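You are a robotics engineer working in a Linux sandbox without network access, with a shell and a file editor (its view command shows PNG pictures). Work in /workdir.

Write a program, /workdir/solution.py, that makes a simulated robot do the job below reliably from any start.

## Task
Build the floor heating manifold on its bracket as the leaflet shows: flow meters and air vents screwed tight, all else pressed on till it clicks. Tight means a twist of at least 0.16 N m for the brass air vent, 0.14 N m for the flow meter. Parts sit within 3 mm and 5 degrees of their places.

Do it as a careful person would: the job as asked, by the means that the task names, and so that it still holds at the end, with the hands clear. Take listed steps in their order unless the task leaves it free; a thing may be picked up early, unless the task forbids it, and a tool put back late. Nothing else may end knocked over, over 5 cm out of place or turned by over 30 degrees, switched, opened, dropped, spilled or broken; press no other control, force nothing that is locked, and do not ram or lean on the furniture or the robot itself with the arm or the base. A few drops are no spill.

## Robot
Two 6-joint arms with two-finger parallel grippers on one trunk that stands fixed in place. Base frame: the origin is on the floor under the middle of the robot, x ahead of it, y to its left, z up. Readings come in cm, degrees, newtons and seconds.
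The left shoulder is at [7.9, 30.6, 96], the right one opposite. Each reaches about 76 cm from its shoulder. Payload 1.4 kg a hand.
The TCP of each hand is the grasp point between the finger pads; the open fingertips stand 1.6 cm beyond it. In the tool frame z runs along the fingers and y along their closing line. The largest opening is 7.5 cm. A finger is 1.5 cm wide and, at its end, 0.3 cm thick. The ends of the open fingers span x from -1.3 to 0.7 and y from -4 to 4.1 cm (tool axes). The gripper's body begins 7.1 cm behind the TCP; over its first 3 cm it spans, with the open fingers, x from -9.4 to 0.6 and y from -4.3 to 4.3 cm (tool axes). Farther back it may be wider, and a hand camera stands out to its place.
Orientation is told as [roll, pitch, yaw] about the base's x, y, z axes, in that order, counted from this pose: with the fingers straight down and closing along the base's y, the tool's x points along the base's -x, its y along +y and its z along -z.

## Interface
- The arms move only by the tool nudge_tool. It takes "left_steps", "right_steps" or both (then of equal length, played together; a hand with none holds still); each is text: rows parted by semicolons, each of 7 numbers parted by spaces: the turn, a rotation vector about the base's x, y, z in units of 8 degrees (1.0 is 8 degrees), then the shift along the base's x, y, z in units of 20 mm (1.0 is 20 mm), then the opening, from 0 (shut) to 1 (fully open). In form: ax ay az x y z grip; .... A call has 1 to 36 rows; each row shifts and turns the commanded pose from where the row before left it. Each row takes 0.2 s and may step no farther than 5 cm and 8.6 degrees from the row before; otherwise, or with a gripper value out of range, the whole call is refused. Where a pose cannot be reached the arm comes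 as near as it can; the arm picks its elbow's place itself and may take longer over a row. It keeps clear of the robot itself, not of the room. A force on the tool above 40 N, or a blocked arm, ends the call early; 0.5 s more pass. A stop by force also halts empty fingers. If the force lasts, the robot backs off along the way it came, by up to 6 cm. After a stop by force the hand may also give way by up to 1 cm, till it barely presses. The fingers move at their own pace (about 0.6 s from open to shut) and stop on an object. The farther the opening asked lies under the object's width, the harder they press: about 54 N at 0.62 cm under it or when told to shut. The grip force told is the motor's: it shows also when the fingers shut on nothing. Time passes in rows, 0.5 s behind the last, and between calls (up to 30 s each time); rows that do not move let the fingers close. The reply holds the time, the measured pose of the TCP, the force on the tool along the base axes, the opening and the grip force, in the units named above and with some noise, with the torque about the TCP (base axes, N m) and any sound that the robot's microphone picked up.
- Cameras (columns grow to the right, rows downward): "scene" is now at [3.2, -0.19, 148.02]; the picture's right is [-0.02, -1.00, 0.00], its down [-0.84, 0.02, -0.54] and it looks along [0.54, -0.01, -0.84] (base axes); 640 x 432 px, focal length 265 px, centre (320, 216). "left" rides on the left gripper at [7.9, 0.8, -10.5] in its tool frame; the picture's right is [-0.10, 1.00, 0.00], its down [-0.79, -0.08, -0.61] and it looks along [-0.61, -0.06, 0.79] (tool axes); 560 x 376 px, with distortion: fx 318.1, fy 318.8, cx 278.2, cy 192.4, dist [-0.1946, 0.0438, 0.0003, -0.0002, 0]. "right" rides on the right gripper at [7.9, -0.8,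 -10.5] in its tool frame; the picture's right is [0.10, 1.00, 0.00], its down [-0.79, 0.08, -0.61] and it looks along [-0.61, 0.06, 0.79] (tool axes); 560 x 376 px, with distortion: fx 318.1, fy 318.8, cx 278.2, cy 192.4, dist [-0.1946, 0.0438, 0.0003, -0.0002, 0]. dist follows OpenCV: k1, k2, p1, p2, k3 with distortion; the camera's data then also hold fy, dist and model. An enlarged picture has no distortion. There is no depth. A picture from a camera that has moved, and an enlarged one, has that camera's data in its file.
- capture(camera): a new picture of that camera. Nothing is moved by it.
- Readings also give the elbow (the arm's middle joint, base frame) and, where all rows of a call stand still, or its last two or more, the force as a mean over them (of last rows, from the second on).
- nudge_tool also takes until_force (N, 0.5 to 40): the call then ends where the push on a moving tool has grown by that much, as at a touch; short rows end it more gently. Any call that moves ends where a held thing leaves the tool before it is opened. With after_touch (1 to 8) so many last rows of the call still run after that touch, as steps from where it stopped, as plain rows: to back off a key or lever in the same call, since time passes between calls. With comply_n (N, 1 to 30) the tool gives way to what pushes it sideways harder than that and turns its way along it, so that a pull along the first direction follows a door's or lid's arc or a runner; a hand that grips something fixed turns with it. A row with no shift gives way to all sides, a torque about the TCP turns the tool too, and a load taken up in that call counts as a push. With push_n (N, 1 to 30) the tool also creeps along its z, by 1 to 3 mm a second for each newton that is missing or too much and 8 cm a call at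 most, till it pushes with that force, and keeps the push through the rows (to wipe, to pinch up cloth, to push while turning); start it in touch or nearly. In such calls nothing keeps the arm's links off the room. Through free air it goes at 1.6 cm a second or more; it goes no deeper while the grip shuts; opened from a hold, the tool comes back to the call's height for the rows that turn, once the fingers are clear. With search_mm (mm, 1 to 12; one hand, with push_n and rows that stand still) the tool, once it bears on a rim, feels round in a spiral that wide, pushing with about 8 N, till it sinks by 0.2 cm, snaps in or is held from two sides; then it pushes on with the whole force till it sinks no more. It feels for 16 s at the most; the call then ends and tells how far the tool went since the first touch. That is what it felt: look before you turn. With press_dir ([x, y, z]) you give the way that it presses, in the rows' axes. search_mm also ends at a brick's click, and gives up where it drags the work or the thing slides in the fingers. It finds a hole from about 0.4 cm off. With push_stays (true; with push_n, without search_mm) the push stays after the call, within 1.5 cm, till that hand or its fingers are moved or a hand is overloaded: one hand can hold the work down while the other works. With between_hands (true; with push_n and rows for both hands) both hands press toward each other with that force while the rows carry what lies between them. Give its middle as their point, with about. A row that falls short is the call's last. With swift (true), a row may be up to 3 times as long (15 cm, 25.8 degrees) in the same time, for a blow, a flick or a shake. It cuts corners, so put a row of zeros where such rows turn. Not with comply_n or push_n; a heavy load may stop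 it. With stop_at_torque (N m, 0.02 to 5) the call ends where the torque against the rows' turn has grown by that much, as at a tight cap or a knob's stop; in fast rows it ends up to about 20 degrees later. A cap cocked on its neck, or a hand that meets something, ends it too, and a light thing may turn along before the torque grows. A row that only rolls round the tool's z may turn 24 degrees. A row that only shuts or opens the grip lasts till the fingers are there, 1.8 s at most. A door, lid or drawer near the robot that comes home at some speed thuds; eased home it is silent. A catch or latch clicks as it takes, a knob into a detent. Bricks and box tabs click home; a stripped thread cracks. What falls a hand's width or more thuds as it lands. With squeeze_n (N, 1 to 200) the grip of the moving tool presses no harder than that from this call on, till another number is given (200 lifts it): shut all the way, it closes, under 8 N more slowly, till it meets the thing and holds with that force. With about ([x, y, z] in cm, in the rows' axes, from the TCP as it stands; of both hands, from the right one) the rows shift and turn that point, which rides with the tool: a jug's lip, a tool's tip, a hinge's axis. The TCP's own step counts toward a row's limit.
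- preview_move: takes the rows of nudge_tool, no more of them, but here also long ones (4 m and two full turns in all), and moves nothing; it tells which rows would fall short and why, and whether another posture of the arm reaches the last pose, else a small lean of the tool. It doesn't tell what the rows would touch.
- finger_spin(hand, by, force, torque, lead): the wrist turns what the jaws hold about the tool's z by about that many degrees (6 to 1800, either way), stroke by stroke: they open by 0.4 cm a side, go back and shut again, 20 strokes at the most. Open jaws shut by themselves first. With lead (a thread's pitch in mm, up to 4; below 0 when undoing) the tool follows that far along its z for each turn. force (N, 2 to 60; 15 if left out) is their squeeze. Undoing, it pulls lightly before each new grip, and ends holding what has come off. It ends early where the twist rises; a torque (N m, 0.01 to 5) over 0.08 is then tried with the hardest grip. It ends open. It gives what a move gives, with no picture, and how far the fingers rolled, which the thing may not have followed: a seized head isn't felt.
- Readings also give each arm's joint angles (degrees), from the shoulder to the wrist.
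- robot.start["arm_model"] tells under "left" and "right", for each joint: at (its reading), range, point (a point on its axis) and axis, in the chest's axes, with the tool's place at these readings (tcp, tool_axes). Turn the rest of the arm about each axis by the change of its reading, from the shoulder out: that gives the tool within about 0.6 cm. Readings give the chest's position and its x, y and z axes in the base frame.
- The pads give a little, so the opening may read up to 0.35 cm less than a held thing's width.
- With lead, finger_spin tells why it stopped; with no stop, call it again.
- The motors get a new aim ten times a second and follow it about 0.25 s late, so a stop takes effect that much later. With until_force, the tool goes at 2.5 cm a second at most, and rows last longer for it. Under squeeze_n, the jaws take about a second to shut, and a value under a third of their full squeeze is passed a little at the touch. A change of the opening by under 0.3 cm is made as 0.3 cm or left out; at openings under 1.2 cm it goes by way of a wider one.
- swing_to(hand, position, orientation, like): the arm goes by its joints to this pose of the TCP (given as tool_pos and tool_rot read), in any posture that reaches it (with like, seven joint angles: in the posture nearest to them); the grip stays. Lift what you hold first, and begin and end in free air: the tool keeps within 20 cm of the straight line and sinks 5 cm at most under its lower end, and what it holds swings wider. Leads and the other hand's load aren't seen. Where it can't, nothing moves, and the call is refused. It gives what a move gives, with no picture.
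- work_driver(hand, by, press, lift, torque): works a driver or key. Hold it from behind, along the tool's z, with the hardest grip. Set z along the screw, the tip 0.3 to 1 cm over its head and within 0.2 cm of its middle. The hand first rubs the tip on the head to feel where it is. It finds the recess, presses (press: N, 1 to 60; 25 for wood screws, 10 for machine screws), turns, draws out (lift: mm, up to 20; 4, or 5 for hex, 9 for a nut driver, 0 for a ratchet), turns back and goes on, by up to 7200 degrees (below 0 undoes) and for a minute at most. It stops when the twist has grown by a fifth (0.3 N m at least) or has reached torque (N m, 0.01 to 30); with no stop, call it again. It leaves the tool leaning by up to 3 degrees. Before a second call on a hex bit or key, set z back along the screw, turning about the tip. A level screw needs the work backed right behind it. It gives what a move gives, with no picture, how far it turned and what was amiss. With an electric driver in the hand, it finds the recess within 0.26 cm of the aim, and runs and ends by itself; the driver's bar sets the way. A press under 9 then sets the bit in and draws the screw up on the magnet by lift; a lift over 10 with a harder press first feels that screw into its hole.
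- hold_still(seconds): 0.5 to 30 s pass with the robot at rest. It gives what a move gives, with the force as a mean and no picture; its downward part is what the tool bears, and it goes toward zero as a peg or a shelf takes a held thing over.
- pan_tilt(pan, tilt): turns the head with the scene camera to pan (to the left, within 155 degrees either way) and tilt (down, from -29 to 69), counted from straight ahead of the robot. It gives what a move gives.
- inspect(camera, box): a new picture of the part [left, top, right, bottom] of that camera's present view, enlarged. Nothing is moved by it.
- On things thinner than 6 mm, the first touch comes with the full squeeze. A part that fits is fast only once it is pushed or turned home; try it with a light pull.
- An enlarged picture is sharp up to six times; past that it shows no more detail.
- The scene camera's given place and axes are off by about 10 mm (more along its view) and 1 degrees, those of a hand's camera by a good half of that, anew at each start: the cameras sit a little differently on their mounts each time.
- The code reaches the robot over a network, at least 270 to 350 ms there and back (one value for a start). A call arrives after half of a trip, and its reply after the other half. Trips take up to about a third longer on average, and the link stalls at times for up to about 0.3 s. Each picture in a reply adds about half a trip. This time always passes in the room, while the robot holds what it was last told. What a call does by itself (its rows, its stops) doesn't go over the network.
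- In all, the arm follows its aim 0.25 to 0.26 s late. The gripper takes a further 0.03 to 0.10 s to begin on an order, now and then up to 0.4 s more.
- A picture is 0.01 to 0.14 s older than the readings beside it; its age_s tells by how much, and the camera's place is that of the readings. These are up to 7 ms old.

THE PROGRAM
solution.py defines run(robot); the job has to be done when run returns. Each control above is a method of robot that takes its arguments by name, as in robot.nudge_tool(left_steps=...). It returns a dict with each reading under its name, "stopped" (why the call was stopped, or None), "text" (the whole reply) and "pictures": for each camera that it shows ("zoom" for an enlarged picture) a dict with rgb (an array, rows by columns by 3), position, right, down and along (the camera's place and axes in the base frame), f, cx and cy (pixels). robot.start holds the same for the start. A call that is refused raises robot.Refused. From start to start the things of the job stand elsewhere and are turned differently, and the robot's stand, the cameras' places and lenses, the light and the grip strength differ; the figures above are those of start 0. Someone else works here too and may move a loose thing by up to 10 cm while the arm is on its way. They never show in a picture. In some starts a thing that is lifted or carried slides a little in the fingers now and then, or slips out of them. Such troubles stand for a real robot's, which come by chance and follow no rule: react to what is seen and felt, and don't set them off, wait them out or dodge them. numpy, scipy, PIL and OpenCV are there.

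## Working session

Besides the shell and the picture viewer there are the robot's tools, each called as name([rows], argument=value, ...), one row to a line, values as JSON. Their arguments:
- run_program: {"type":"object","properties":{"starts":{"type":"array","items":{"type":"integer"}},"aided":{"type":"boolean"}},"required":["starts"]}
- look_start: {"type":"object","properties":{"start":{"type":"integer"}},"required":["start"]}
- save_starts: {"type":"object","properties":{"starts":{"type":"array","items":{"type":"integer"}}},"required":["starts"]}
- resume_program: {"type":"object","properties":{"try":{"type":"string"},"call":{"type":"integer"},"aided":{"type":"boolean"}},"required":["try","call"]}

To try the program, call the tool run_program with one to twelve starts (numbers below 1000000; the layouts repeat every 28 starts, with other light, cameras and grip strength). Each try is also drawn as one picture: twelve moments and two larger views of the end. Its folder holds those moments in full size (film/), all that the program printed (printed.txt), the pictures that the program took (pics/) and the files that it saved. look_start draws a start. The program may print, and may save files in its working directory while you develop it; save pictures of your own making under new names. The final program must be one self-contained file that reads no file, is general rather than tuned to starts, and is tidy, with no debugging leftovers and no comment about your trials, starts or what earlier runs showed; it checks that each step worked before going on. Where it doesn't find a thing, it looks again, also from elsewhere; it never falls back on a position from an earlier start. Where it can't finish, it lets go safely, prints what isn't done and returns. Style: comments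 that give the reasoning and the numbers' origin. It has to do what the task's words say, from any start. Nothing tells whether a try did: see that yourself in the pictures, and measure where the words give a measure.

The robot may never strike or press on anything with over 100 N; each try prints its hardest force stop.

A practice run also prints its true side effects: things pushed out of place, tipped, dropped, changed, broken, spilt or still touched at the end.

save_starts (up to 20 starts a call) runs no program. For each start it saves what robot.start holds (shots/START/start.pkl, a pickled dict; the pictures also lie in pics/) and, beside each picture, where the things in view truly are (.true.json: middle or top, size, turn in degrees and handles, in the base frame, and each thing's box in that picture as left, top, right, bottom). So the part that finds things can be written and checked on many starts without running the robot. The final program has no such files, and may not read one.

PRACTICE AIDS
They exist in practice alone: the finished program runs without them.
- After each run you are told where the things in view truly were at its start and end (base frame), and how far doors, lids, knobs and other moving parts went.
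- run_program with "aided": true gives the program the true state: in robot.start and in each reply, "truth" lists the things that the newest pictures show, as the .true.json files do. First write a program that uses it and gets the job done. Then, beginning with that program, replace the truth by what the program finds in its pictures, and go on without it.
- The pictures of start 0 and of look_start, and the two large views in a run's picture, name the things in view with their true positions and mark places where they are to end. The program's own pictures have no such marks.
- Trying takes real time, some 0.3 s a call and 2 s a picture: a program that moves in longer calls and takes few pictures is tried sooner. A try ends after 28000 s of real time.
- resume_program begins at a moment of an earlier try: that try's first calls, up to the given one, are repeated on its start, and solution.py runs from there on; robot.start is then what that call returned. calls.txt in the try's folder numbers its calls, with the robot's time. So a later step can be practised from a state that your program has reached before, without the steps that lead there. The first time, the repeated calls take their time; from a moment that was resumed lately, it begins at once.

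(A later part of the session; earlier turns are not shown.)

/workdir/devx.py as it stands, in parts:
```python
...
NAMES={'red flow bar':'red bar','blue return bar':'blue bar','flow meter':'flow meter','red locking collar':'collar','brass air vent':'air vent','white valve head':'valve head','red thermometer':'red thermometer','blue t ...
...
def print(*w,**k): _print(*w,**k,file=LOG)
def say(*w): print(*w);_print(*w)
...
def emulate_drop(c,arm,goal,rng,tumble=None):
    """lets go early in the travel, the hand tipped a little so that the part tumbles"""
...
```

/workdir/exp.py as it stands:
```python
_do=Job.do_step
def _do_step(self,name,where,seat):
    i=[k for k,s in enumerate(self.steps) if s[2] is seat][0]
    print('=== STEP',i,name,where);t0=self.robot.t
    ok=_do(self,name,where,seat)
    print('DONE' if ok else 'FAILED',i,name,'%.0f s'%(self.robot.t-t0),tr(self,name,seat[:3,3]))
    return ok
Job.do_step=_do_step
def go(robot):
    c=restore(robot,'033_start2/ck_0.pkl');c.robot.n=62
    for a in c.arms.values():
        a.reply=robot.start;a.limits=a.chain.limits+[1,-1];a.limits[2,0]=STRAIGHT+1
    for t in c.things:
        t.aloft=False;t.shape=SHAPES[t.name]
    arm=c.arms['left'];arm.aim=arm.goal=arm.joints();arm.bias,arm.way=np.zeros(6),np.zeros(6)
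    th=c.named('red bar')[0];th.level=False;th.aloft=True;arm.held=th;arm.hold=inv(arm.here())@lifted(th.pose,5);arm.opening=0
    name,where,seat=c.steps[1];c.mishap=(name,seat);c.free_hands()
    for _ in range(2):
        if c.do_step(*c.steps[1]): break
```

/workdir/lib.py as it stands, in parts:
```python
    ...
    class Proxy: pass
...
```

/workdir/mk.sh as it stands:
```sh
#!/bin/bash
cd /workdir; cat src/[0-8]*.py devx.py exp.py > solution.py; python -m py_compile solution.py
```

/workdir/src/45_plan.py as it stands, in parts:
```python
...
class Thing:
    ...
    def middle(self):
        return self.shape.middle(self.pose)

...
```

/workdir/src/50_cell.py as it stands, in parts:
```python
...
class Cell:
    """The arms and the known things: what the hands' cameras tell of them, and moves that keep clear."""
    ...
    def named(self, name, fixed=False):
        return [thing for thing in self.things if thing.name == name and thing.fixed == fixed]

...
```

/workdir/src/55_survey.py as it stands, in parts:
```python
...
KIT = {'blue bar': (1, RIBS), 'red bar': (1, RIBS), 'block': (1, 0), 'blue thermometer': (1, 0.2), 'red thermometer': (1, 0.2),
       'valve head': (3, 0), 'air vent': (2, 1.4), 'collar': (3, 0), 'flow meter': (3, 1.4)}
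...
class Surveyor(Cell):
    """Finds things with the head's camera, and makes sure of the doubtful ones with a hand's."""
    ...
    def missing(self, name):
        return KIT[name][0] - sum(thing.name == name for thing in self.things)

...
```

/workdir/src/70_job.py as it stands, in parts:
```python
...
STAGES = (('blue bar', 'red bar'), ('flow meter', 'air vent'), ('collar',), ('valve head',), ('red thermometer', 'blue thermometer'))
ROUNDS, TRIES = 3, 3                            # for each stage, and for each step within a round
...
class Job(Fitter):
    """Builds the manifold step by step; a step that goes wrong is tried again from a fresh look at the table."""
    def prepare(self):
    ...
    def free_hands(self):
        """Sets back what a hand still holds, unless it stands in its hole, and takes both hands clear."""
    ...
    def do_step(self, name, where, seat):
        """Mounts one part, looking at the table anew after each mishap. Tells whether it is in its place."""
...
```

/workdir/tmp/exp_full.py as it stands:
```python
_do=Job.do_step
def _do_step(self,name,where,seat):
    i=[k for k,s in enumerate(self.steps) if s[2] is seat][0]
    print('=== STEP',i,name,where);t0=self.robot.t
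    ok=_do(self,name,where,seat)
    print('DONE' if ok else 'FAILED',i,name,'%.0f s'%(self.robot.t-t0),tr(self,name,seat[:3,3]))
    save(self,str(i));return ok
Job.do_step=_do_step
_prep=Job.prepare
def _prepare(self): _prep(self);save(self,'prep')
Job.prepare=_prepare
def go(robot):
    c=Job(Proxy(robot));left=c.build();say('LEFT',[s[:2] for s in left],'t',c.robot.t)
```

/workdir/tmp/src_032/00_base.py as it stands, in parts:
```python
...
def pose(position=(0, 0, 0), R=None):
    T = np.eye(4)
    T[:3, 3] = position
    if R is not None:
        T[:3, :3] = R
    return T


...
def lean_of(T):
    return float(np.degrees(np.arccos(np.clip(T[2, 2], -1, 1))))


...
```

```bash
cd /workdir && cut -c1-170 runs/036_start2/log.txt | head -90
```

```text
=== STEP 1 red bar rear rail
[68 146] occupant red bar 0.14 [ 0.15  0.15 -0.58  0.33 -6.52  0.25]
[71 146] candidate red bar 0.75 [48.29 22.51 78.51] 89.33
[71 146] plan 0.61 left red bar [50.14 23.68] 89.33 (3.35, 0.2, 2.56) -45 15 15 None
[73 171]   hand 0.74 191 [-0.05 -0.25 -0.03 -0.06  0.01  0.19]
[73 171]   thing red bar 0.71 565 [-0.   -0.    0.    0.    0.    0.01  0.09  0.13 -0.32  0.75 -0.61 -0.16]
[75 174]   hand 0.78 209 [-0.1  -0.13  0.05 -0.14 -0.04 -0.15]
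[75 174]   thing red bar 0.7 672 [-0.   -0.01  0.   -0.02  0.01 -0.06  0.    0.14 -0.    1.06 -0.35  0.35]
[80 181]   hand 0.76 213 [-0.06 -0.03 -0.09  0.04 -0.04 -0.26]
[80 181]   thing red bar 0.75 494 [-0.    0.   -0.    0.01 -0.    0.03  0.01 -0.07  0.09 -1.44  0.34 -0.27]
[84 186]   hand 0.73 195 [-0.01 -0.1   0.02 -0.26 -0.07 -0.1 ]
[84 186]   thing red bar 0.76 546 [ 0.   -0.    0.    0.   -0.   -0.02 -0.    0.07 -0.06  0.17  0.12  0.17]
[85 188]   width 2.56
[89 199]   held 0.64 0.65  [-0.04  0.03  0.01  0.51  0.17  0.03]
[89 199]   hand 0.0 0 [0. 0. 0. 0. 0. 0.]
[89 199]   off [-0.02  0.12  0.01  0.41 -0.02  0.14]
[94 207]   hand 0.0 0 [0. 0. 0. 0. 0. 0.]
[94 207]   thing red bar 0.66 856 [-0.   -0.02 -0.   -0.02  0.01 -0.    0.02  0.17  0.01  0.49 -0.7   0.07]
[94 207] plan 0.86 left red bar [47.83 31.64] 0.87 (3.35, 0.2, 2.56) 50 -45.0 -45.0 -52.5
[96 214]   hand 0.0 0 [0. 0. 0. 0. 0. 0.]
[96 214]   thing red bar 0.77 654 [-0.01  0.02  0.    0.01 -0.    0.02  0.07 -0.19 -0.04 -0.07  1.02 -0.32]
[98 217]   hand 0.0 0 [0. 0. 0. 0. 0. 0.]
[98 217]   thing red bar 0.8 732 [-0.03 -0.07 -0.   -0.01  0.01 -0.03  0.05  0.17  0.   -0.72 -0.    0.2 ]
[100 219]   hand 0.0 0 [0. 0. 0. 0. 0. 0.]
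[100 219]   thing red bar 0.74 655 [ 0.02  0.    0.01  0.   -0.    0.   -0.03 -0.   -0.03  0.03  0.07 -0.03]
[101 221]   width 2.56
[107 235]   held 0.74 0.76  [-0.01 -0.02 -0.06 -0.35 -0.59  0.16]
[107 235]   hand 0.78 590 [ 0.07 -0.05 -0.09  0.02 -0.17 -0.05]
[107 235]   off [ 0.14 -0.06  0.06  0.03 -0.26  0.07]
[109 237]   held 0.73 0.75  [ 0.01 -0.03 -0.1  -0.53 -0.65  0.13]
[109 237]   hand 0.78 568 [-0.07 -0.06 -0.1   0.07 -0.08 -0.19]
[109 237]   off [-0.09 -0.01 -0.19 -0.07  0.08 -0.25]
[112 241]   held 0.73 0.75  [-0.03 -0.01 -0.04 -0.13 -0.53  0.21]
[112 241]   hand 0.76 699 [ 0.05 -0.01  0.14 -0.02 -0.31 -0.14]
[112 241]   gauge [-0.01  0.1   1.21  0.35 -0.11  0.23] by joints [-0.08  0.18  1.04] [ 1.24 -0.72 -4.46]
[115 247]   push 0 [ 0.1  -0.12  0.09] [ 2.2 -1.8 -2.1] 
[116 248]   push 5 [ 0.03  0.08 -0.13] [ 4.1 -3.8 -0.8] 
[117 250]   push 10 [-0.15  0.21 -0.55] [-2.6 -0.4  7.9] 
[118 252]   push 15 [-0.29  0.25 -0.74] [-0.4 -0.7 11.2] 
[119 254]   push 20 [-0.47  0.47 -1.19] [-0.3 -1.1 16.5] 
[120 256]   push 25 [-0.6   0.56 -1.4 ] [-0.2 -1.  21.9] 
[121 258]   push 30 [-0.74  0.5  -1.94] [-0.7  0.2 23.4] 
   [122] SAID ['heard: snap']
[122 260]   push 35 [-0.84  0.26 -2.23] [-5.2  3.2 26.2] heard: snap
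[127 266]   hand 0.73 689 [-0.04 -0.04 -0.04  0.01  0.11 -0.12]
[127 266]   inspect red bar 0.78 581 [ 0.01  0.05  0.07 -0.03  0.29  0.  ]
DONE 1 red bar 121 s [62.5, -0.7] t0 z80.7
```

View /workdir/runs/036_start2/film.png

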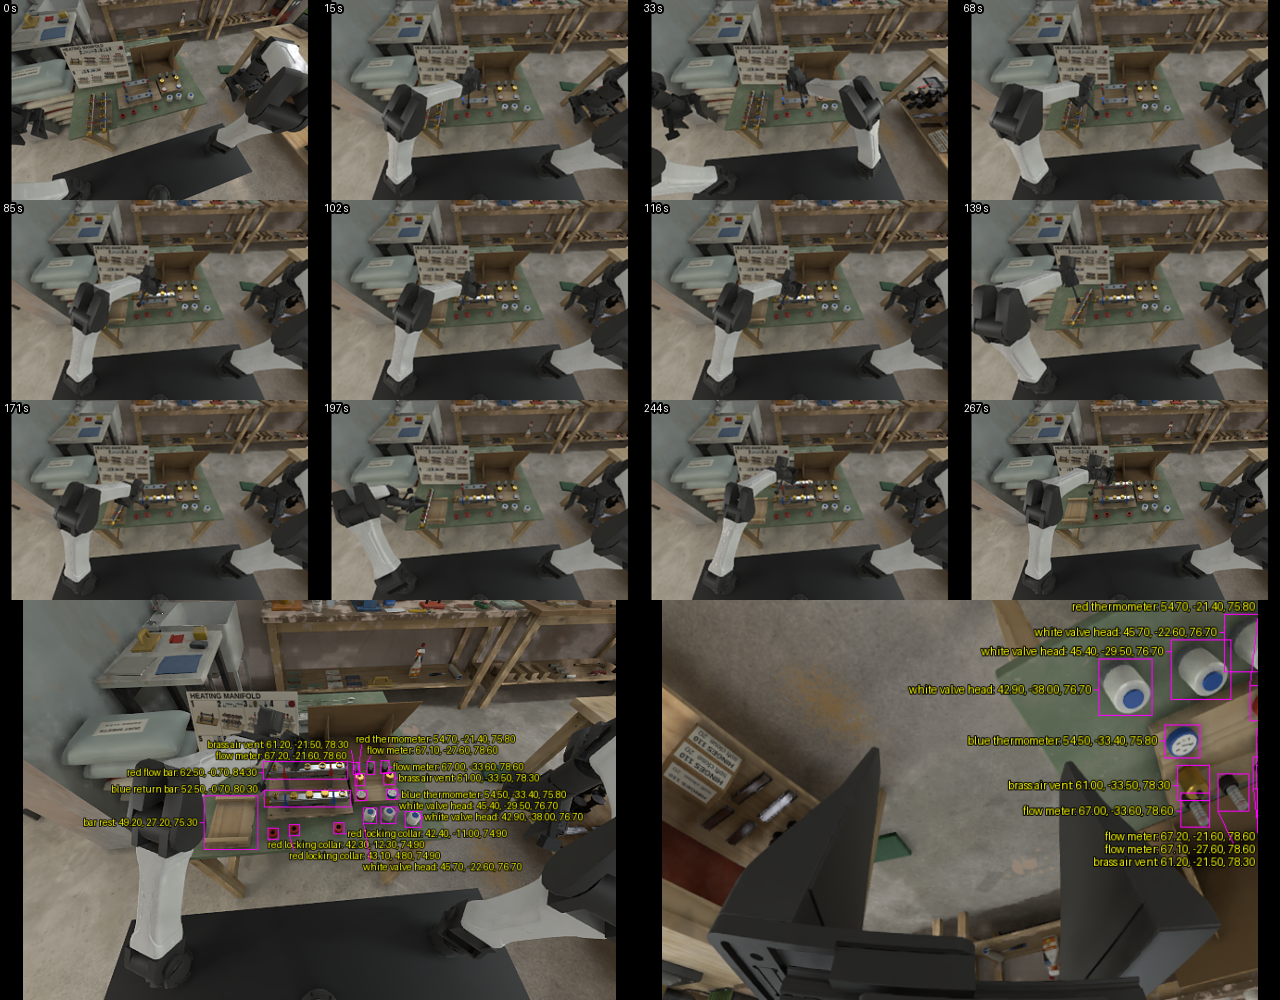

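```bash
cd /workdir && cat > tmp/exp_inject.py <<'E'
RNG=[None];ARMED=[False];SEEN=set();RATE=0.3
_travel=Cell.travel
def _travel2(self,arm,goal,rest=3):
    if ARMED[0] and arm.held:
        ARMED[0]=False;emulate_drop(self,arm,goal,RNG[0],RNG[0].choice([0,15,30]))
    _travel(self,arm,goal,rest)
Cell.travel=_travel2
_survey=Surveyor.survey
def _survey2(self,wanted=None):
    _survey(self,wanted)
    if wanted:
        print('   TRUTH',wanted,[(t['centre'],t['tilt']) for t in self.robot.truth if NAMES.get(t['name'])==wanted],'KNOWN',[(t.middle(),round(lean_of(t.pose))) for t in self.named(wanted) if not t.level],'missing',[n for n in KIT if self.missing(n)])
Surveyor.survey=_survey2
_do2=Job.do_step
def _do_step2(self,name,where,seat):
    if (name,where) not in SEEN: SEEN.add((name,where));ARMED[0]=RNG[0].random()<RATE
    return _do2(self,name,where,seat)
Job.do_step=_do_step2
def go(robot):
    c=Job(Proxy(robot));c.prepare();RNG[0]=np.random.default_rng(int(abs(c.things[-1].pose[0,3])*1000))
    left=c.steps
    for stage in STAGES:
        for name in stage*ROUNDS:
            for step in [s for s in left if s[0]==name]:
                if name=='collar' and any(s[0]=='flow meter' and s[1].split()[0]==step[1].split()[0] for s in left): continue
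                if not c.do_step(*step): break
                left=[o for o in left if o is not step]
        if any('bar' in s[0] for s in left): break
    c.free_hands();say('LEFT',[s[:2] for s in left],'t',c.robot.t)
E
cat tmp/exp_full.py tmp/exp_inject.py > exp.py && ./mk.sh && cp -r src tmp/src_037
```

```text
(no output)
```

run_program(starts=[28,29,31,34,36,39,41,42,44,45], aided=true)

```text
start 28: the program ran to its end; ended at 3064 s after 1305 calls; force stops 0; side effects: heat head on the floor; picture: runs/037_start28/film.png
truly, at the start (base frame, cm): red flow bar middle [49.3, 28.2, 78.3], turned 23.0 degrees; blue return bar middle [52.4, 20.8, 78.3], turned 23.0 degrees; flow meter middle [68.7, -28.8, 78.6], turned -97.0 degrees; flow meter middle [68.0, -34.7, 78.6], turned -97.0 degrees; red locking collar middle [45.2, 4.8, 74.9], turned -81.0 degrees; red locking collar middle [41.5, -7.4, 74.9], turned -108.0 degrees; red locking collar middle [44.7, -14.5, 74.9], turned -66.0 degrees; brass air vent middle [62.7, -28.1, 78.3], turned -97.0 degrees; brass air vent middle [61.3, -40.0, 78.3], turned -97.0 degrees; white valve head middle [44.8, -20.9, 76.7], turned -63.0 degrees; white valve head middle [46.9, -34.9, 76.7], turned -100.0 degrees; white valve head middle [43.7, -44.6, 76.7], turned -88.0 degrees; red thermometer middle [56.2, -27.3, 75.8], turned -97.0 degrees; blue thermometer middle [54.8, -39.2, 75.8], turned -97.0 degrees; bar rest middle [51.5, 24.8, 75.3], turned -67.0 degrees; drilled parts block middle [61.7, -34.0, 75.1], turned -97.0 degrees
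truly, at the end (base frame, cm): red flow bar middle [62.5, -5.8, 84.3], turned -90.0 degrees; blue return bar middle [52.5, -5.8, 80.3], turned -90.0 degrees; flow meter middle [62.5, -6.5, 89.0], turned -73.0 degrees; flow meter middle [62.5, -12.0, 89.0], turned 109.0 degrees; flow meter middle [62.5, -1.0, 89.0], turned -63.0 degrees; red locking collar middle [62.5, -12.0, 87.9], turned -74.0 degrees; red locking collar middle [62.5, -1.0, 87.9], turned -93.0 degrees; red locking collar middle [62.5, -6.5, 87.9], turned -35.0 degrees; brass air vent middle [62.5, -18.3, 88.7], turned -45.0 degrees; brass air vent middle [52.6, -18.3, 84.7], turned 68.0 degrees; white valve head middle [52.3, -6.6, 85.0], turned 72.0 degrees; white valve head middle [79.1, -89.6, 2.0], turned 36.0 degrees; white valve head middle [52.6, -1.0, 84.9], turned -88.0 degrees; red thermometer middle [62.5, 5.3, 87.5], turned -118.0 degrees; blue thermometer middle [52.4, 5.3, 83.5], turned -82.0 degrees; bar rest middle [51.7, 24.8, 75.3], turned -68.0 degrees
LEFT [('valve head', 'right boss')] t 3064.0

start 29: the program ran to its end; ended at 2780 s after 1273 calls; force stops 0; side effects: none; picture: runs/037_start29/film.png
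truly, at the start (base frame, cm): red flow bar middle [53.3, 22.6, 78.3], turned 10.0 degrees; blue return bar middle [54.7, 14.7, 78.3], turned 10.0 degrees; flow meter middle [65.4, -30.2, 78.6], turned -86.0 degrees; flow meter middle [65.8, -36.1, 78.6], turned -86.0 degrees; red locking collar middle [40.6, 3.2, 74.9], turned -101.0 degrees; red locking collar middle [42.8, -4.1, 74.9], turned -114.0 degrees; red locking collar middle [42.6, -11.0, 74.9], turned -109.0 degrees; brass air vent middle [59.4, -30.6, 78.3], turned -86.0 degrees; brass air vent middle [60.2, -42.5, 78.3], turned -86.0 degrees; white valve head middle [42.2, -22.3, 76.7], turned -60.0 degrees; white valve head middle [43.1, -33.1, 76.7], turned -110.0 degrees; white valve head middle [43.5, -40.4, 76.7], turned -86.0 degrees; red thermometer middle [52.9, -31.0, 75.8], turned -86.0 degrees; blue thermometer middle [53.7, -43.0, 75.8], turned -86.0 degrees; bar rest middle [54.7, 18.8, 75.3], turned -80.0 degrees; drilled parts block middle [59.6, -36.6, 75.1], turned -86.0 degrees
truly, at the end (base frame, cm): red flow bar middle [62.5, -5.8, 84.3], turned -90.0 degrees; blue return bar middle [52.5, -5.8, 80.3], turned -90.0 degrees; flow meter middle [62.5, -12.0, 89.0], turned 105.0 degrees; flow meter middle [62.5, -1.0, 89.0], turned -16.0 degrees; flow meter middle [62.5, -6.5, 89.0], turned -88.0 degrees; red locking collar middle [62.5, -1.0, 87.9], turned -93.0 degrees; red locking collar middle [62.5, -6.5, 87.9], turned -42.0 degrees; red locking collar middle [62.5, -12.0, 87.9], turned -69.0 degrees; brass air vent middle [62.5, -18.3, 88.7], turned -12.0 degrees; brass air vent middle [52.5, -18.3, 84.7], turned -6.0 degrees; white valve head middle [52.5, -6.5, 84.9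], turned -9.0 degrees; white valve head middle [52.5, -12.0, 84.9], turned -114.0 degrees; white valve head middle [52.5, -1.0, 84.9], turned -50.0 degrees; blue thermometer middle [52.5, 5.3, 83.5], turned -50.0 degrees; drilled parts block middle [59.5, -36.5, 75.1], turned -87.0 degrees; bar rest middle [54.7, 18.8, 75.3], turned -80.0 degrees
LEFT [('red thermometer', 'red bar')] t 2779.8

start 31: the program ran to its end; ended at 3581 s after 1499 calls; force stops 1, the hardest at 46 N; side effects: heat head on the floor; picture: runs/037_start31/film.png
truly, at the start (base frame, cm): red flow bar middle [51.9, 24.3, 78.3], turned 2.0 degrees; blue return bar middle [52.2, 16.3, 78.3], turned 2.0 degrees; flow meter middle [59.1, -31.5, 78.6], turned -75.0 degrees; flow meter middle [60.7, -37.3, 78.6], turned -75.0 degrees; flow meter middle [62.2, -43.0, 78.6], turned -75.0 degrees; red locking collar middle [40.1, 1.6, 74.9], turned -99.0 degrees; red locking collar middle [40.2, -7.5, 74.9], turned -72.0 degrees; red locking collar middle [39.7, -15.8, 74.9], turned -67.0 degrees; brass air vent middle [53.3, -33.0, 78.3], turned -75.0 degrees; brass air vent middle [56.4, -44.6, 78.3], turned -75.0 degrees; white valve head middle [35.7, -22.1, 76.7], turned -92.0 degrees; white valve head middle [38.9, -29.1, 76.7], turned -70.0 degrees; white valve head middle [36.6, -39.1, 76.7], turned -72.0 degrees; red thermometer middle [47.0, -34.7, 75.8], turned -75.0 degrees; blue thermometer middle [50.2, -46.3, 75.8], turned -75.0 degrees; drilled parts block middle [54.6, -38.9, 75.1], turned -75.0 degrees
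truly, at the end (base frame, cm): red flow bar middle [57.5, -5.8, 84.3], turned -90.0 degrees; blue return bar middle [47.5, -5.7, 80.3], turned -90.0 degrees; flow meter middle [57.5, -1.0, 89.0], turned -61.0 degrees; flow meter middle [57.5, -6.5, 89.0], turned -63.0 degrees; flow meter middle [57.5, -12.0, 89.0], turned -12.0 degrees; red locking collar middle [57.5, -6.5, 87.9], turned 156.0 degrees; red locking collar middle [57.5, -12.0, 87.9], turned -61.0 degrees; red locking collar middle [57.5, -1.0, 87.9], turned -22.0 degrees; brass air vent middle [57.6, -18.3, 88.7], turned 4.0 degrees; brass air vent middle [52.3, -19.1, 76.9], turned 101.0 degrees; white valve head middle [47.5, -1.0, 84.9], turned -40.0 degrees; white valve head middle [33.5, -67.3, 2.0], turned 111.0 degrees; white valve head middle [47.5, -6.5, 84.8], turned 17.0 degrees; red thermometer middle [57.4, 5.3, 87.5], turned -72.0 degrees; blue thermometer middle [47.4, 5.3, 83.5], turned -61.0 degrees; drilled parts block middle [54.6, -38.9, 75.1], turned -75.0 degrees
LEFT [('air vent', 'blue bar'), ('valve head', 'right boss')] t 3580.7

start 34: the program ran to its end; ended at 1909 s after 893 calls; force stops 4, the hardest at 53 N; side effects: heat head on the floor; picture: runs/037_start34/film.png
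truly, at the start (base frame, cm): red flow bar middle [55.5, 31.1, 78.3], turned -5.0 degrees; blue return bar middle [54.8, 23.1, 78.3], turned -5.0 degrees; flow meter middle [68.9, -24.3, 78.6], turned -94.0 degrees; flow meter middle [68.5, -30.3, 78.6], turned -94.0 degrees; flow meter middle [68.0, -36.3, 78.6], turned -94.0 degrees; red locking collar middle [41.7, 4.5, 74.9], turned -114.0 degrees; red locking collar middle [45.9, -1.7, 74.9], turned -81.0 degrees; red locking collar middle [42.1, -12.8, 74.9], turned -69.0 degrees; brass air vent middle [62.9, -23.9, 78.3], turned -94.0 degrees; brass air vent middle [62.0, -35.8, 78.3], turned -94.0 degrees; white valve head middle [41.3, -20.8, 76.7], turned -81.0 degrees; white valve head middle [48.1, -29.2, 76.7], turned -70.0 degrees; white valve head middle [41.3, -39.6, 76.7], turned -79.0 degrees; red thermometer middle [56.5, -23.4, 75.8], turned -94.0 degrees; blue thermometer middle [55.5, -35.3, 75.8], turned -94.0 degrees; bar rest middle [55.9, 27.1, 75.3], turned -95.0 degrees
truly, at the end (base frame, cm): red flow bar middle [62.5, -0.8, 84.3], turned -90.0 degrees; blue return bar middle [52.5, -0.7, 80.3], turned -90.0 degrees; flow meter middle [62.5, -7.0, 89.0], turned -58.0 degrees; flow meter middle [62.5, -1.5, 89.0], turned -42.0 degrees; flow meter middle [62.5, 4.0, 89.0], turned -64.0 degrees; red locking collar middle [62.5, 4.0, 87.9], turned -54.0 degrees; red locking collar middle [62.5, -7.0, 87.9], turned -73.0 degrees; red locking collar middle [62.5, -1.5, 87.9], turned -48.0 degrees; brass air vent middle [61.5, -19.1, 75.7], turned 84.0 degrees; brass air vent middle [62.5, -13.3, 88.7], turned -78.0 degrees; white valve head middle [52.6, 4.0, 84.8], turned 9.0 degrees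; white valve head middle [62.4, -29.7, 2.0], turned -87.0 degrees; white valve head middle [52.5, -1.5, 84.9], turned -79.0 degrees; red thermometer middle [56.3, -23.4, 75.8], turned -91.0 degrees; blue thermometer middle [55.5, -35.4, 75.8], turned -94.0 degrees; drilled parts block middle [62.2, -29.8, 75.1], turned -94.0 degrees
LEFT [('air vent', 'blue bar'), ('valve head', 'right boss'), ('red thermometer', 'red bar'), ('blue thermometer', 'blue bar')] t 1908.9

start 36: the program ran to its end; ended at 2623 s after 1171 calls; force stops 9, the hardest at 57 N; side effects: none; picture: runs/037_start36/film.png
truly, at the start (base frame, cm): red flow bar middle [49.7, 32.8, 78.3], turned 1.0 degrees; blue return bar middle [49.8, 24.8, 78.3], turned 1.0 degrees; flow meter middle [66.3, -24.1, 78.6], turned -96.0 degrees; flow meter middle [65.7, -30.1, 78.6], turned -96.0 degrees; flow meter middle [65.1, -36.1, 78.6], turned -96.0 degrees; red locking collar middle [40.2, 5.5, 74.9], turned -72.0 degrees; red locking collar middle [43.1, -0.6, 74.9], turned -80.0 degrees; red locking collar middle [41.8, -8.6, 74.9], turned -77.0 degrees; brass air vent middle [60.3, -23.5, 78.3], turned -96.0 degrees; brass air vent middle [59.2, -35.5, 78.3], turned -96.0 degrees; white valve head middle [45.3, -19.6, 76.7], turned -119.0 degrees; white valve head middle [42.7, -27.4, 76.7], turned -80.0 degrees; white valve head middle [41.6, -36.7, 76.7], turned -65.0 degrees; red thermometer middle [53.9, -22.9, 75.8], turned -96.0 degrees; blue thermometer middle [52.7, -34.9, 75.8], turned -96.0 degrees; bar rest middle [50.5, 28.8, 75.3], turned -89.0 degrees
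truly, at the end (base frame, cm): red flow bar middle [62.5, -0.8, 84.3], turned -90.0 degrees; blue return bar middle [52.5, -0.8, 80.3], turned -90.0 degrees; flow meter middle [62.5, -1.5, 89.0], turned -83.0 degrees; flow meter middle [62.5, -7.0, 89.0], turned -144.0 degrees; flow meter middle [62.5, 4.0, 89.0], turned -80.0 degrees; red locking collar middle [62.5, 4.0, 87.9], turned -73.0 degrees; red locking collar middle [62.5, -7.0, 87.9], turned -74.0 degrees; red locking collar middle [62.5, -1.5, 87.9], turned -56.0 degrees; brass air vent middle [62.5, -13.3, 88.7], turned -82.0 degrees; brass air vent middle [52.5, -13.3, 84.7], turned -54.0 degrees; white valve head middle [52.5, -1.5, 84.9], turned -53.0 degrees; white valve head middle [47.1, -23.8, 76.0], turned -65.0 degrees; white valve head middle [52.5, 4.0, 84.9], turned -66.0 degrees; red thermometer middle [62.5, 10.3, 87.5], turned -104.0 degrees; blue thermometer middle [52.5, 10.3, 83.5], turned -126.0 degrees; bar rest middle [50.5, 28.8, 75.3], turned -89.0 degrees
LEFT [('valve head', 'right boss')] t 2622.6

start 39: the program ran to its end; ended at 2593 s after 1173 calls; force stops 7, the hardest at 50 N; side effects: heat collar on the floor; picture: runs/037_start39/film.png
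truly, at the start (base frame, cm): red flow bar middle [46.1, 24.1, 78.3], turned 21.0 degrees; blue return bar middle [49.0, 16.6, 78.3], turned 21.0 degrees; flow meter middle [58.6, -26.8, 78.6], turned -94.0 degrees; flow meter middle [58.2, -32.8, 78.6], turned -94.0 degrees; flow meter middle [57.9, -38.7, 78.6], turned -94.0 degrees; red locking collar middle [40.6, 3.5, 74.9], turned -59.0 degrees; red locking collar middle [40.3, -6.7, 74.9], turned -96.0 degrees; red locking collar middle [37.8, -13.7, 74.9], turned -86.0 degrees; brass air vent middle [52.6, -26.4, 78.3], turned -94.0 degrees; brass air vent middle [51.9, -38.4, 78.3], turned -94.0 degrees; white valve head middle [35.5, -22.5, 76.7], turned -78.0 degrees; white valve head middle [38.6, -33.6, 76.7], turned -79.0 degrees; white valve head middle [38.0, -43.7, 76.7], turned -79.0 degrees; red thermometer middle [46.1, -26.0, 75.8], turned -94.0 degrees; blue thermometer middle [45.4, -37.9, 75.8], turned -94.0 degrees; drilled parts block middle [52.0, -32.4, 75.1], turned -94.0 degrees
truly, at the end (base frame, cm): red flow bar middle [57.5, -5.8, 84.3], turned -90.0 degrees; blue return bar middle [47.5, -5.8, 80.3], turned -90.0 degrees; flow meter middle [57.5, -1.0, 89.0], turned -53.0 degrees; flow meter middle [57.5, -12.0, 89.0], turned 104.0 degrees; flow meter middle [57.5, -6.5, 89.0], turned -72.0 degrees; red locking collar middle [57.5, -6.5, 87.9], turned -53.0 degrees; red locking collar middle [42.8, 18.6, 0.9], turned -86.0 degrees; red locking collar middle [57.5, -1.0, 87.9], turned -72.0 degrees; brass air vent middle [57.5, -18.3, 88.7], turned -34.0 degrees; brass air vent middle [47.5, -18.3, 84.7], turned -84.0 degrees; white valve head middle [47.5, -1.0, 84.8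], turned -41.0 degrees; white valve head middle [47.5, -12.0, 84.8], turned -79.0 degrees; white valve head middle [47.5, -6.5, 84.8], turned -79.0 degrees; red thermometer middle [37.8, -24.4, 76.0], turned -91.0 degrees; blue thermometer middle [47.5, 5.3, 83.6], turned -93.0 degrees; drilled parts block middle [52.0, -32.4, 75.1], turned -93.0 degrees
LEFT [('collar', 'right meter'), ('red thermometer', 'red bar')] t 2592.9

start 41: the program ran to its end; ended at 2491 s after 1156 calls; force stops 1, the hardest at 43 N; side effects: heat collar on the floor; picture: runs/037_start41/film.png
truly, at the start (base frame, cm): red flow bar middle [52.4, 23.5, 78.3], turned 18.0 degrees; blue return bar middle [54.9, 15.9, 78.3], turned 18.0 degrees; flow meter middle [67.1, -28.8, 78.6], turned -102.0 degrees; flow meter middle [65.9, -34.7, 78.6], turned -102.0 degrees; flow meter middle [64.6, -40.6, 78.6], turned -102.0 degrees; red locking collar middle [45.0, 3.7, 74.9], turned -67.0 degrees; red locking collar middle [44.6, -7.7, 74.9], turned -82.0 degrees; red locking collar middle [44.3, -2.4, 74.9], turned -92.0 degrees; brass air vent middle [61.2, -27.6, 78.3], turned -102.0 degrees; brass air vent middle [58.8, -39.3, 78.3], turned -102.0 degrees; white valve head middle [40.3, -20.1, 76.7], turned -74.0 degrees; white valve head middle [45.4, -26.4, 76.7], turned -94.0 degrees; white valve head middle [41.7, -40.3, 76.7], turned -66.0 degrees; red thermometer middle [54.9, -26.2, 75.8], turned -102.0 degrees; blue thermometer middle [52.4, -38.0, 75.8], turned -102.0 degrees; bar rest middle [54.4, 20.0, 75.3], turned -72.0 degrees
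truly, at the end (base frame, cm): red flow bar middle [62.5, -5.8, 84.3], turned -90.0 degrees; blue return bar middle [52.5, -5.8, 80.3], turned -90.0 degrees; flow meter middle [62.5, -12.0, 89.0], turned -72.0 degrees; flow meter middle [62.5, -6.5, 89.0], turned -112.0 degrees; flow meter middle [62.5, -1.0, 89.0], turned -79.0 degrees; red locking collar middle [62.5, -6.5, 87.9], turned -68.0 degrees; red locking collar middle [62.5, -1.0, 87.9], turned -173.0 degrees; brass air vent middle [52.6, -18.3, 84.7], turned -64.0 degrees; brass air vent middle [62.5, -18.3, 88.7], turned -101.0 degrees; white valve head middle [52.4, -1.0, 84.8], turned -74.0 degrees; white valve head middle [52.5, -12.0, 84.8], turned -52.0 degrees; white valve head middle [52.5, -6.5, 84.9], turned -13.0 degrees; red thermometer middle [62.5, 5.3, 87.5], turned -109.0 degrees; blue thermometer middle [52.4, 5.3, 83.5], turned -76.0 degrees; bar rest middle [54.4, 20.0, 75.3], turned -72.0 degrees; drilled parts block middle [59.8, -33.4, 75.1], turned -102.0 degrees
LEFT [('collar', 'right meter')] t 2491.3

start 42: the program ran to its end; ended at 2571 s after 1221 calls; force stops 1, the hardest at 40 N; side effects: none; picture: runs/037_start42/film.png
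truly, at the start (base frame, cm): red flow bar middle [48.9, 29.2, 78.3], turned 10.0 degrees; blue return bar middle [50.3, 21.3, 78.3], turned 10.0 degrees; flow meter middle [66.5, -29.6, 78.6], turned -101.0 degrees; flow meter middle [65.3, -35.5, 78.6], turned -101.0 degrees; flow meter middle [64.2, -41.4, 78.6], turned -101.0 degrees; red locking collar middle [44.0, 11.6, 74.9], turned -78.0 degrees; red locking collar middle [41.3, 1.5, 74.9], turned -125.0 degrees; red locking collar middle [45.1, -15.2, 74.9], turned -106.0 degrees; brass air vent middle [60.6, -28.5, 78.3], turned -101.0 degrees; brass air vent middle [58.3, -40.2, 78.3], turned -101.0 degrees; white valve head middle [43.7, -21.0, 76.7], turned -91.0 degrees; white valve head middle [40.6, -27.2, 76.7], turned -106.0 degrees; white valve head middle [42.7, -40.5, 76.7], turned -102.0 degrees; red thermometer middle [54.2, -27.2, 75.8], turned -101.0 degrees; blue thermometer middle [51.9, -39.0, 75.8], turned -101.0 degrees; drilled parts block middle [59.2, -34.3, 75.1], turned -101.0 degrees
truly, at the end (base frame, cm): red flow bar middle [62.5, -0.8, 84.3], turned -90.0 degrees; blue return bar middle [52.5, -0.8, 80.3], turned -90.0 degrees; flow meter middle [62.5, -7.0, 89.0], turned -66.0 degrees; flow meter middle [62.5, -1.5, 89.0], turned -96.0 degrees; flow meter middle [62.5, 4.0, 89.0], turned -101.0 degrees; red locking collar middle [62.5, 4.0, 87.9], turned -93.0 degrees; red locking collar middle [62.5, -1.5, 87.9], turned -117.0 degrees; red locking collar middle [62.5, -7.0, 87.9], turned -77.0 degrees; brass air vent middle [52.4, -13.3, 84.7], turned -83.0 degrees; brass air vent middle [62.5, -13.3, 88.7], turned -97.0 degrees; white valve head middle [52.5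, -7.0, 84.9], turned -54.0 degrees; white valve head middle [52.5, -1.5, 84.9], turned -55.0 degrees; white valve head middle [52.5, 4.0, 84.9], turned -64.0 degrees; blue thermometer middle [52.6, 10.3, 83.5], turned -94.0 degrees; bar rest middle [50.4, 25.3, 75.3], turned -79.0 degrees; drilled parts block middle [59.2, -34.3, 75.1], turned -101.0 degrees
LEFT [('red thermometer', 'red bar')] t 2571.3

start 44: the program ran to its end; ended at 2344 s after 1078 calls; force stops 0; side effects: none; picture: runs/037_start44/film.png
truly, at the start (base frame, cm): red flow bar middle [53.8, 36.1, 78.3], turned 10.0 degrees; blue return bar middle [55.1, 28.2, 78.3], turned 10.0 degrees; flow meter middle [66.5, -24.9, 78.6], turned -101.0 degrees; flow meter middle [65.4, -30.8, 78.6], turned -101.0 degrees; flow meter middle [64.3, -36.7, 78.6], turned -101.0 degrees; red locking collar middle [43.8, 7.3, 74.9], turned -94.0 degrees; red locking collar middle [44.2, -2.6, 74.9], turned -64.0 degrees; red locking collar middle [40.7, -9.8, 74.9], turned -65.0 degrees; brass air vent middle [60.6, -23.7, 78.3], turned -101.0 degrees; brass air vent middle [58.4, -35.5, 78.3], turned -101.0 degrees; white valve head middle [42.4, -20.2, 76.7], turned -108.0 degrees; white valve head middle [41.6, -29.8, 76.7], turned -70.0 degrees; white valve head middle [42.1, -36.0, 76.7], turned -89.0 degrees; red thermometer middle [54.3, -22.5, 75.8], turned -101.0 degrees; blue thermometer middle [52.0, -34.3, 75.8], turned -101.0 degrees; bar rest middle [55.2, 32.2, 75.3], turned -80.0 degrees
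truly, at the end (base frame, cm): red flow bar middle [62.5, -0.8, 84.3], turned -90.0 degrees; blue return bar middle [52.5, -0.8, 80.3], turned -90.0 degrees; flow meter middle [62.5, -7.0, 89.0], turned -78.0 degrees; flow meter middle [62.5, -1.5, 89.0], turned -121.0 degrees; flow meter middle [62.5, 4.0, 89.0], turned -110.0 degrees; red locking collar middle [62.5, -7.0, 87.9], turned -132.0 degrees; red locking collar middle [62.5, 4.0, 87.9], turned -123.0 degrees; red locking collar middle [62.5, -1.5, 87.9], turned -96.0 degrees; brass air vent middle [52.5, -13.3, 84.7], turned -132.0 degrees; brass air vent middle [62.5, -13.3, 88.7], turned -101.0 degrees; white valve head middle [52.5, 4.0, 84.9], turned -105.0 degrees; white valve head middle [52.5, -7.0, 84.8], turned -70.0 degrees; white valve head middle [52.6, -1.5, 84.9], turned -89.0 degrees; red thermometer middle [62.5, 10.3, 87.5], turned -94.0 degrees; blue thermometer middle [52.5, 10.3, 83.5], turned -94.0 degrees; bar rest middle [55.2, 32.2, 75.3], turned -80.0 degrees
LEFT [] t 2343.8

start 45: the program ran to its end; ended at 2452 s after 1140 calls; force stops 3, the hardest at 42 N; side effects: none; picture: runs/037_start45/film.png
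truly, at the start (base frame, cm): red flow bar middle [53.0, 31.8, 78.3], turned 24.0 degrees; blue return bar middle [56.2, 24.5, 78.3], turned 24.0 degrees; flow meter middle [62.9, -21.2, 78.6], turned -75.0 degrees; flow meter middle [64.5, -27.0, 78.6], turned -75.0 degrees; flow meter middle [66.0, -32.8, 78.6], turned -75.0 degrees; red locking collar middle [44.3, 4.1, 74.9], turned -94.0 degrees; red locking collar middle [44.5, -3.1, 74.9], turned -111.0 degrees; red locking collar middle [42.5, -14.9, 74.9], turned -82.0 degrees; brass air vent middle [57.1, -22.8, 78.3], turned -75.0 degrees; brass air vent middle [60.3, -34.3, 78.3], turned -75.0 degrees; white valve head middle [41.1, -20.8, 76.7], turned -79.0 degrees; white valve head middle [42.1, -30.2, 76.7], turned -104.0 degrees; white valve head middle [40.9, -39.6, 76.7], turned -94.0 degrees; red thermometer middle [50.8, -24.5, 75.8], turned -75.0 degrees; blue thermometer middle [54.0, -36.1, 75.8], turned -75.0 degrees; drilled parts block middle [58.4, -28.6, 75.1], turned -75.0 degrees
truly, at the end (base frame, cm): red flow bar middle [62.5, -0.8, 84.3], turned -90.0 degrees; blue return bar middle [52.5, -0.8, 80.3], turned -90.0 degrees; flow meter middle [62.5, -1.5, 89.0], turned -28.0 degrees; flow meter middle [62.5, -7.0, 89.0], turned -42.0 degrees; flow meter middle [62.5, 4.0, 89.0], turned -67.0 degrees; red locking collar middle [62.5, 4.0, 87.9], turned -80.0 degrees; red locking collar middle [62.5, -1.5, 87.9], turned -86.0 degrees; red locking collar middle [62.5, -7.0, 87.9], turned -45.0 degrees; brass air vent middle [62.6, -13.3, 88.7], turned -72.0 degrees; brass air vent middle [52.4, -13.3, 84.7], turned -50.0 degrees; white valve head middle [52.5, -7.0, 84.8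], turned 33.0 degrees; white valve head middle [52.5, -1.5, 84.8], turned -141.0 degrees; white valve head middle [52.5, 4.0, 84.8], turned -57.0 degrees; red thermometer middle [62.4, 10.3, 87.5], turned -43.0 degrees; blue thermometer middle [52.5, 10.3, 83.5], turned -2.0 degrees; bar rest middle [55.3, 28.9, 75.3], turned -66.0 degrees
LEFT [] t 2451.5
```

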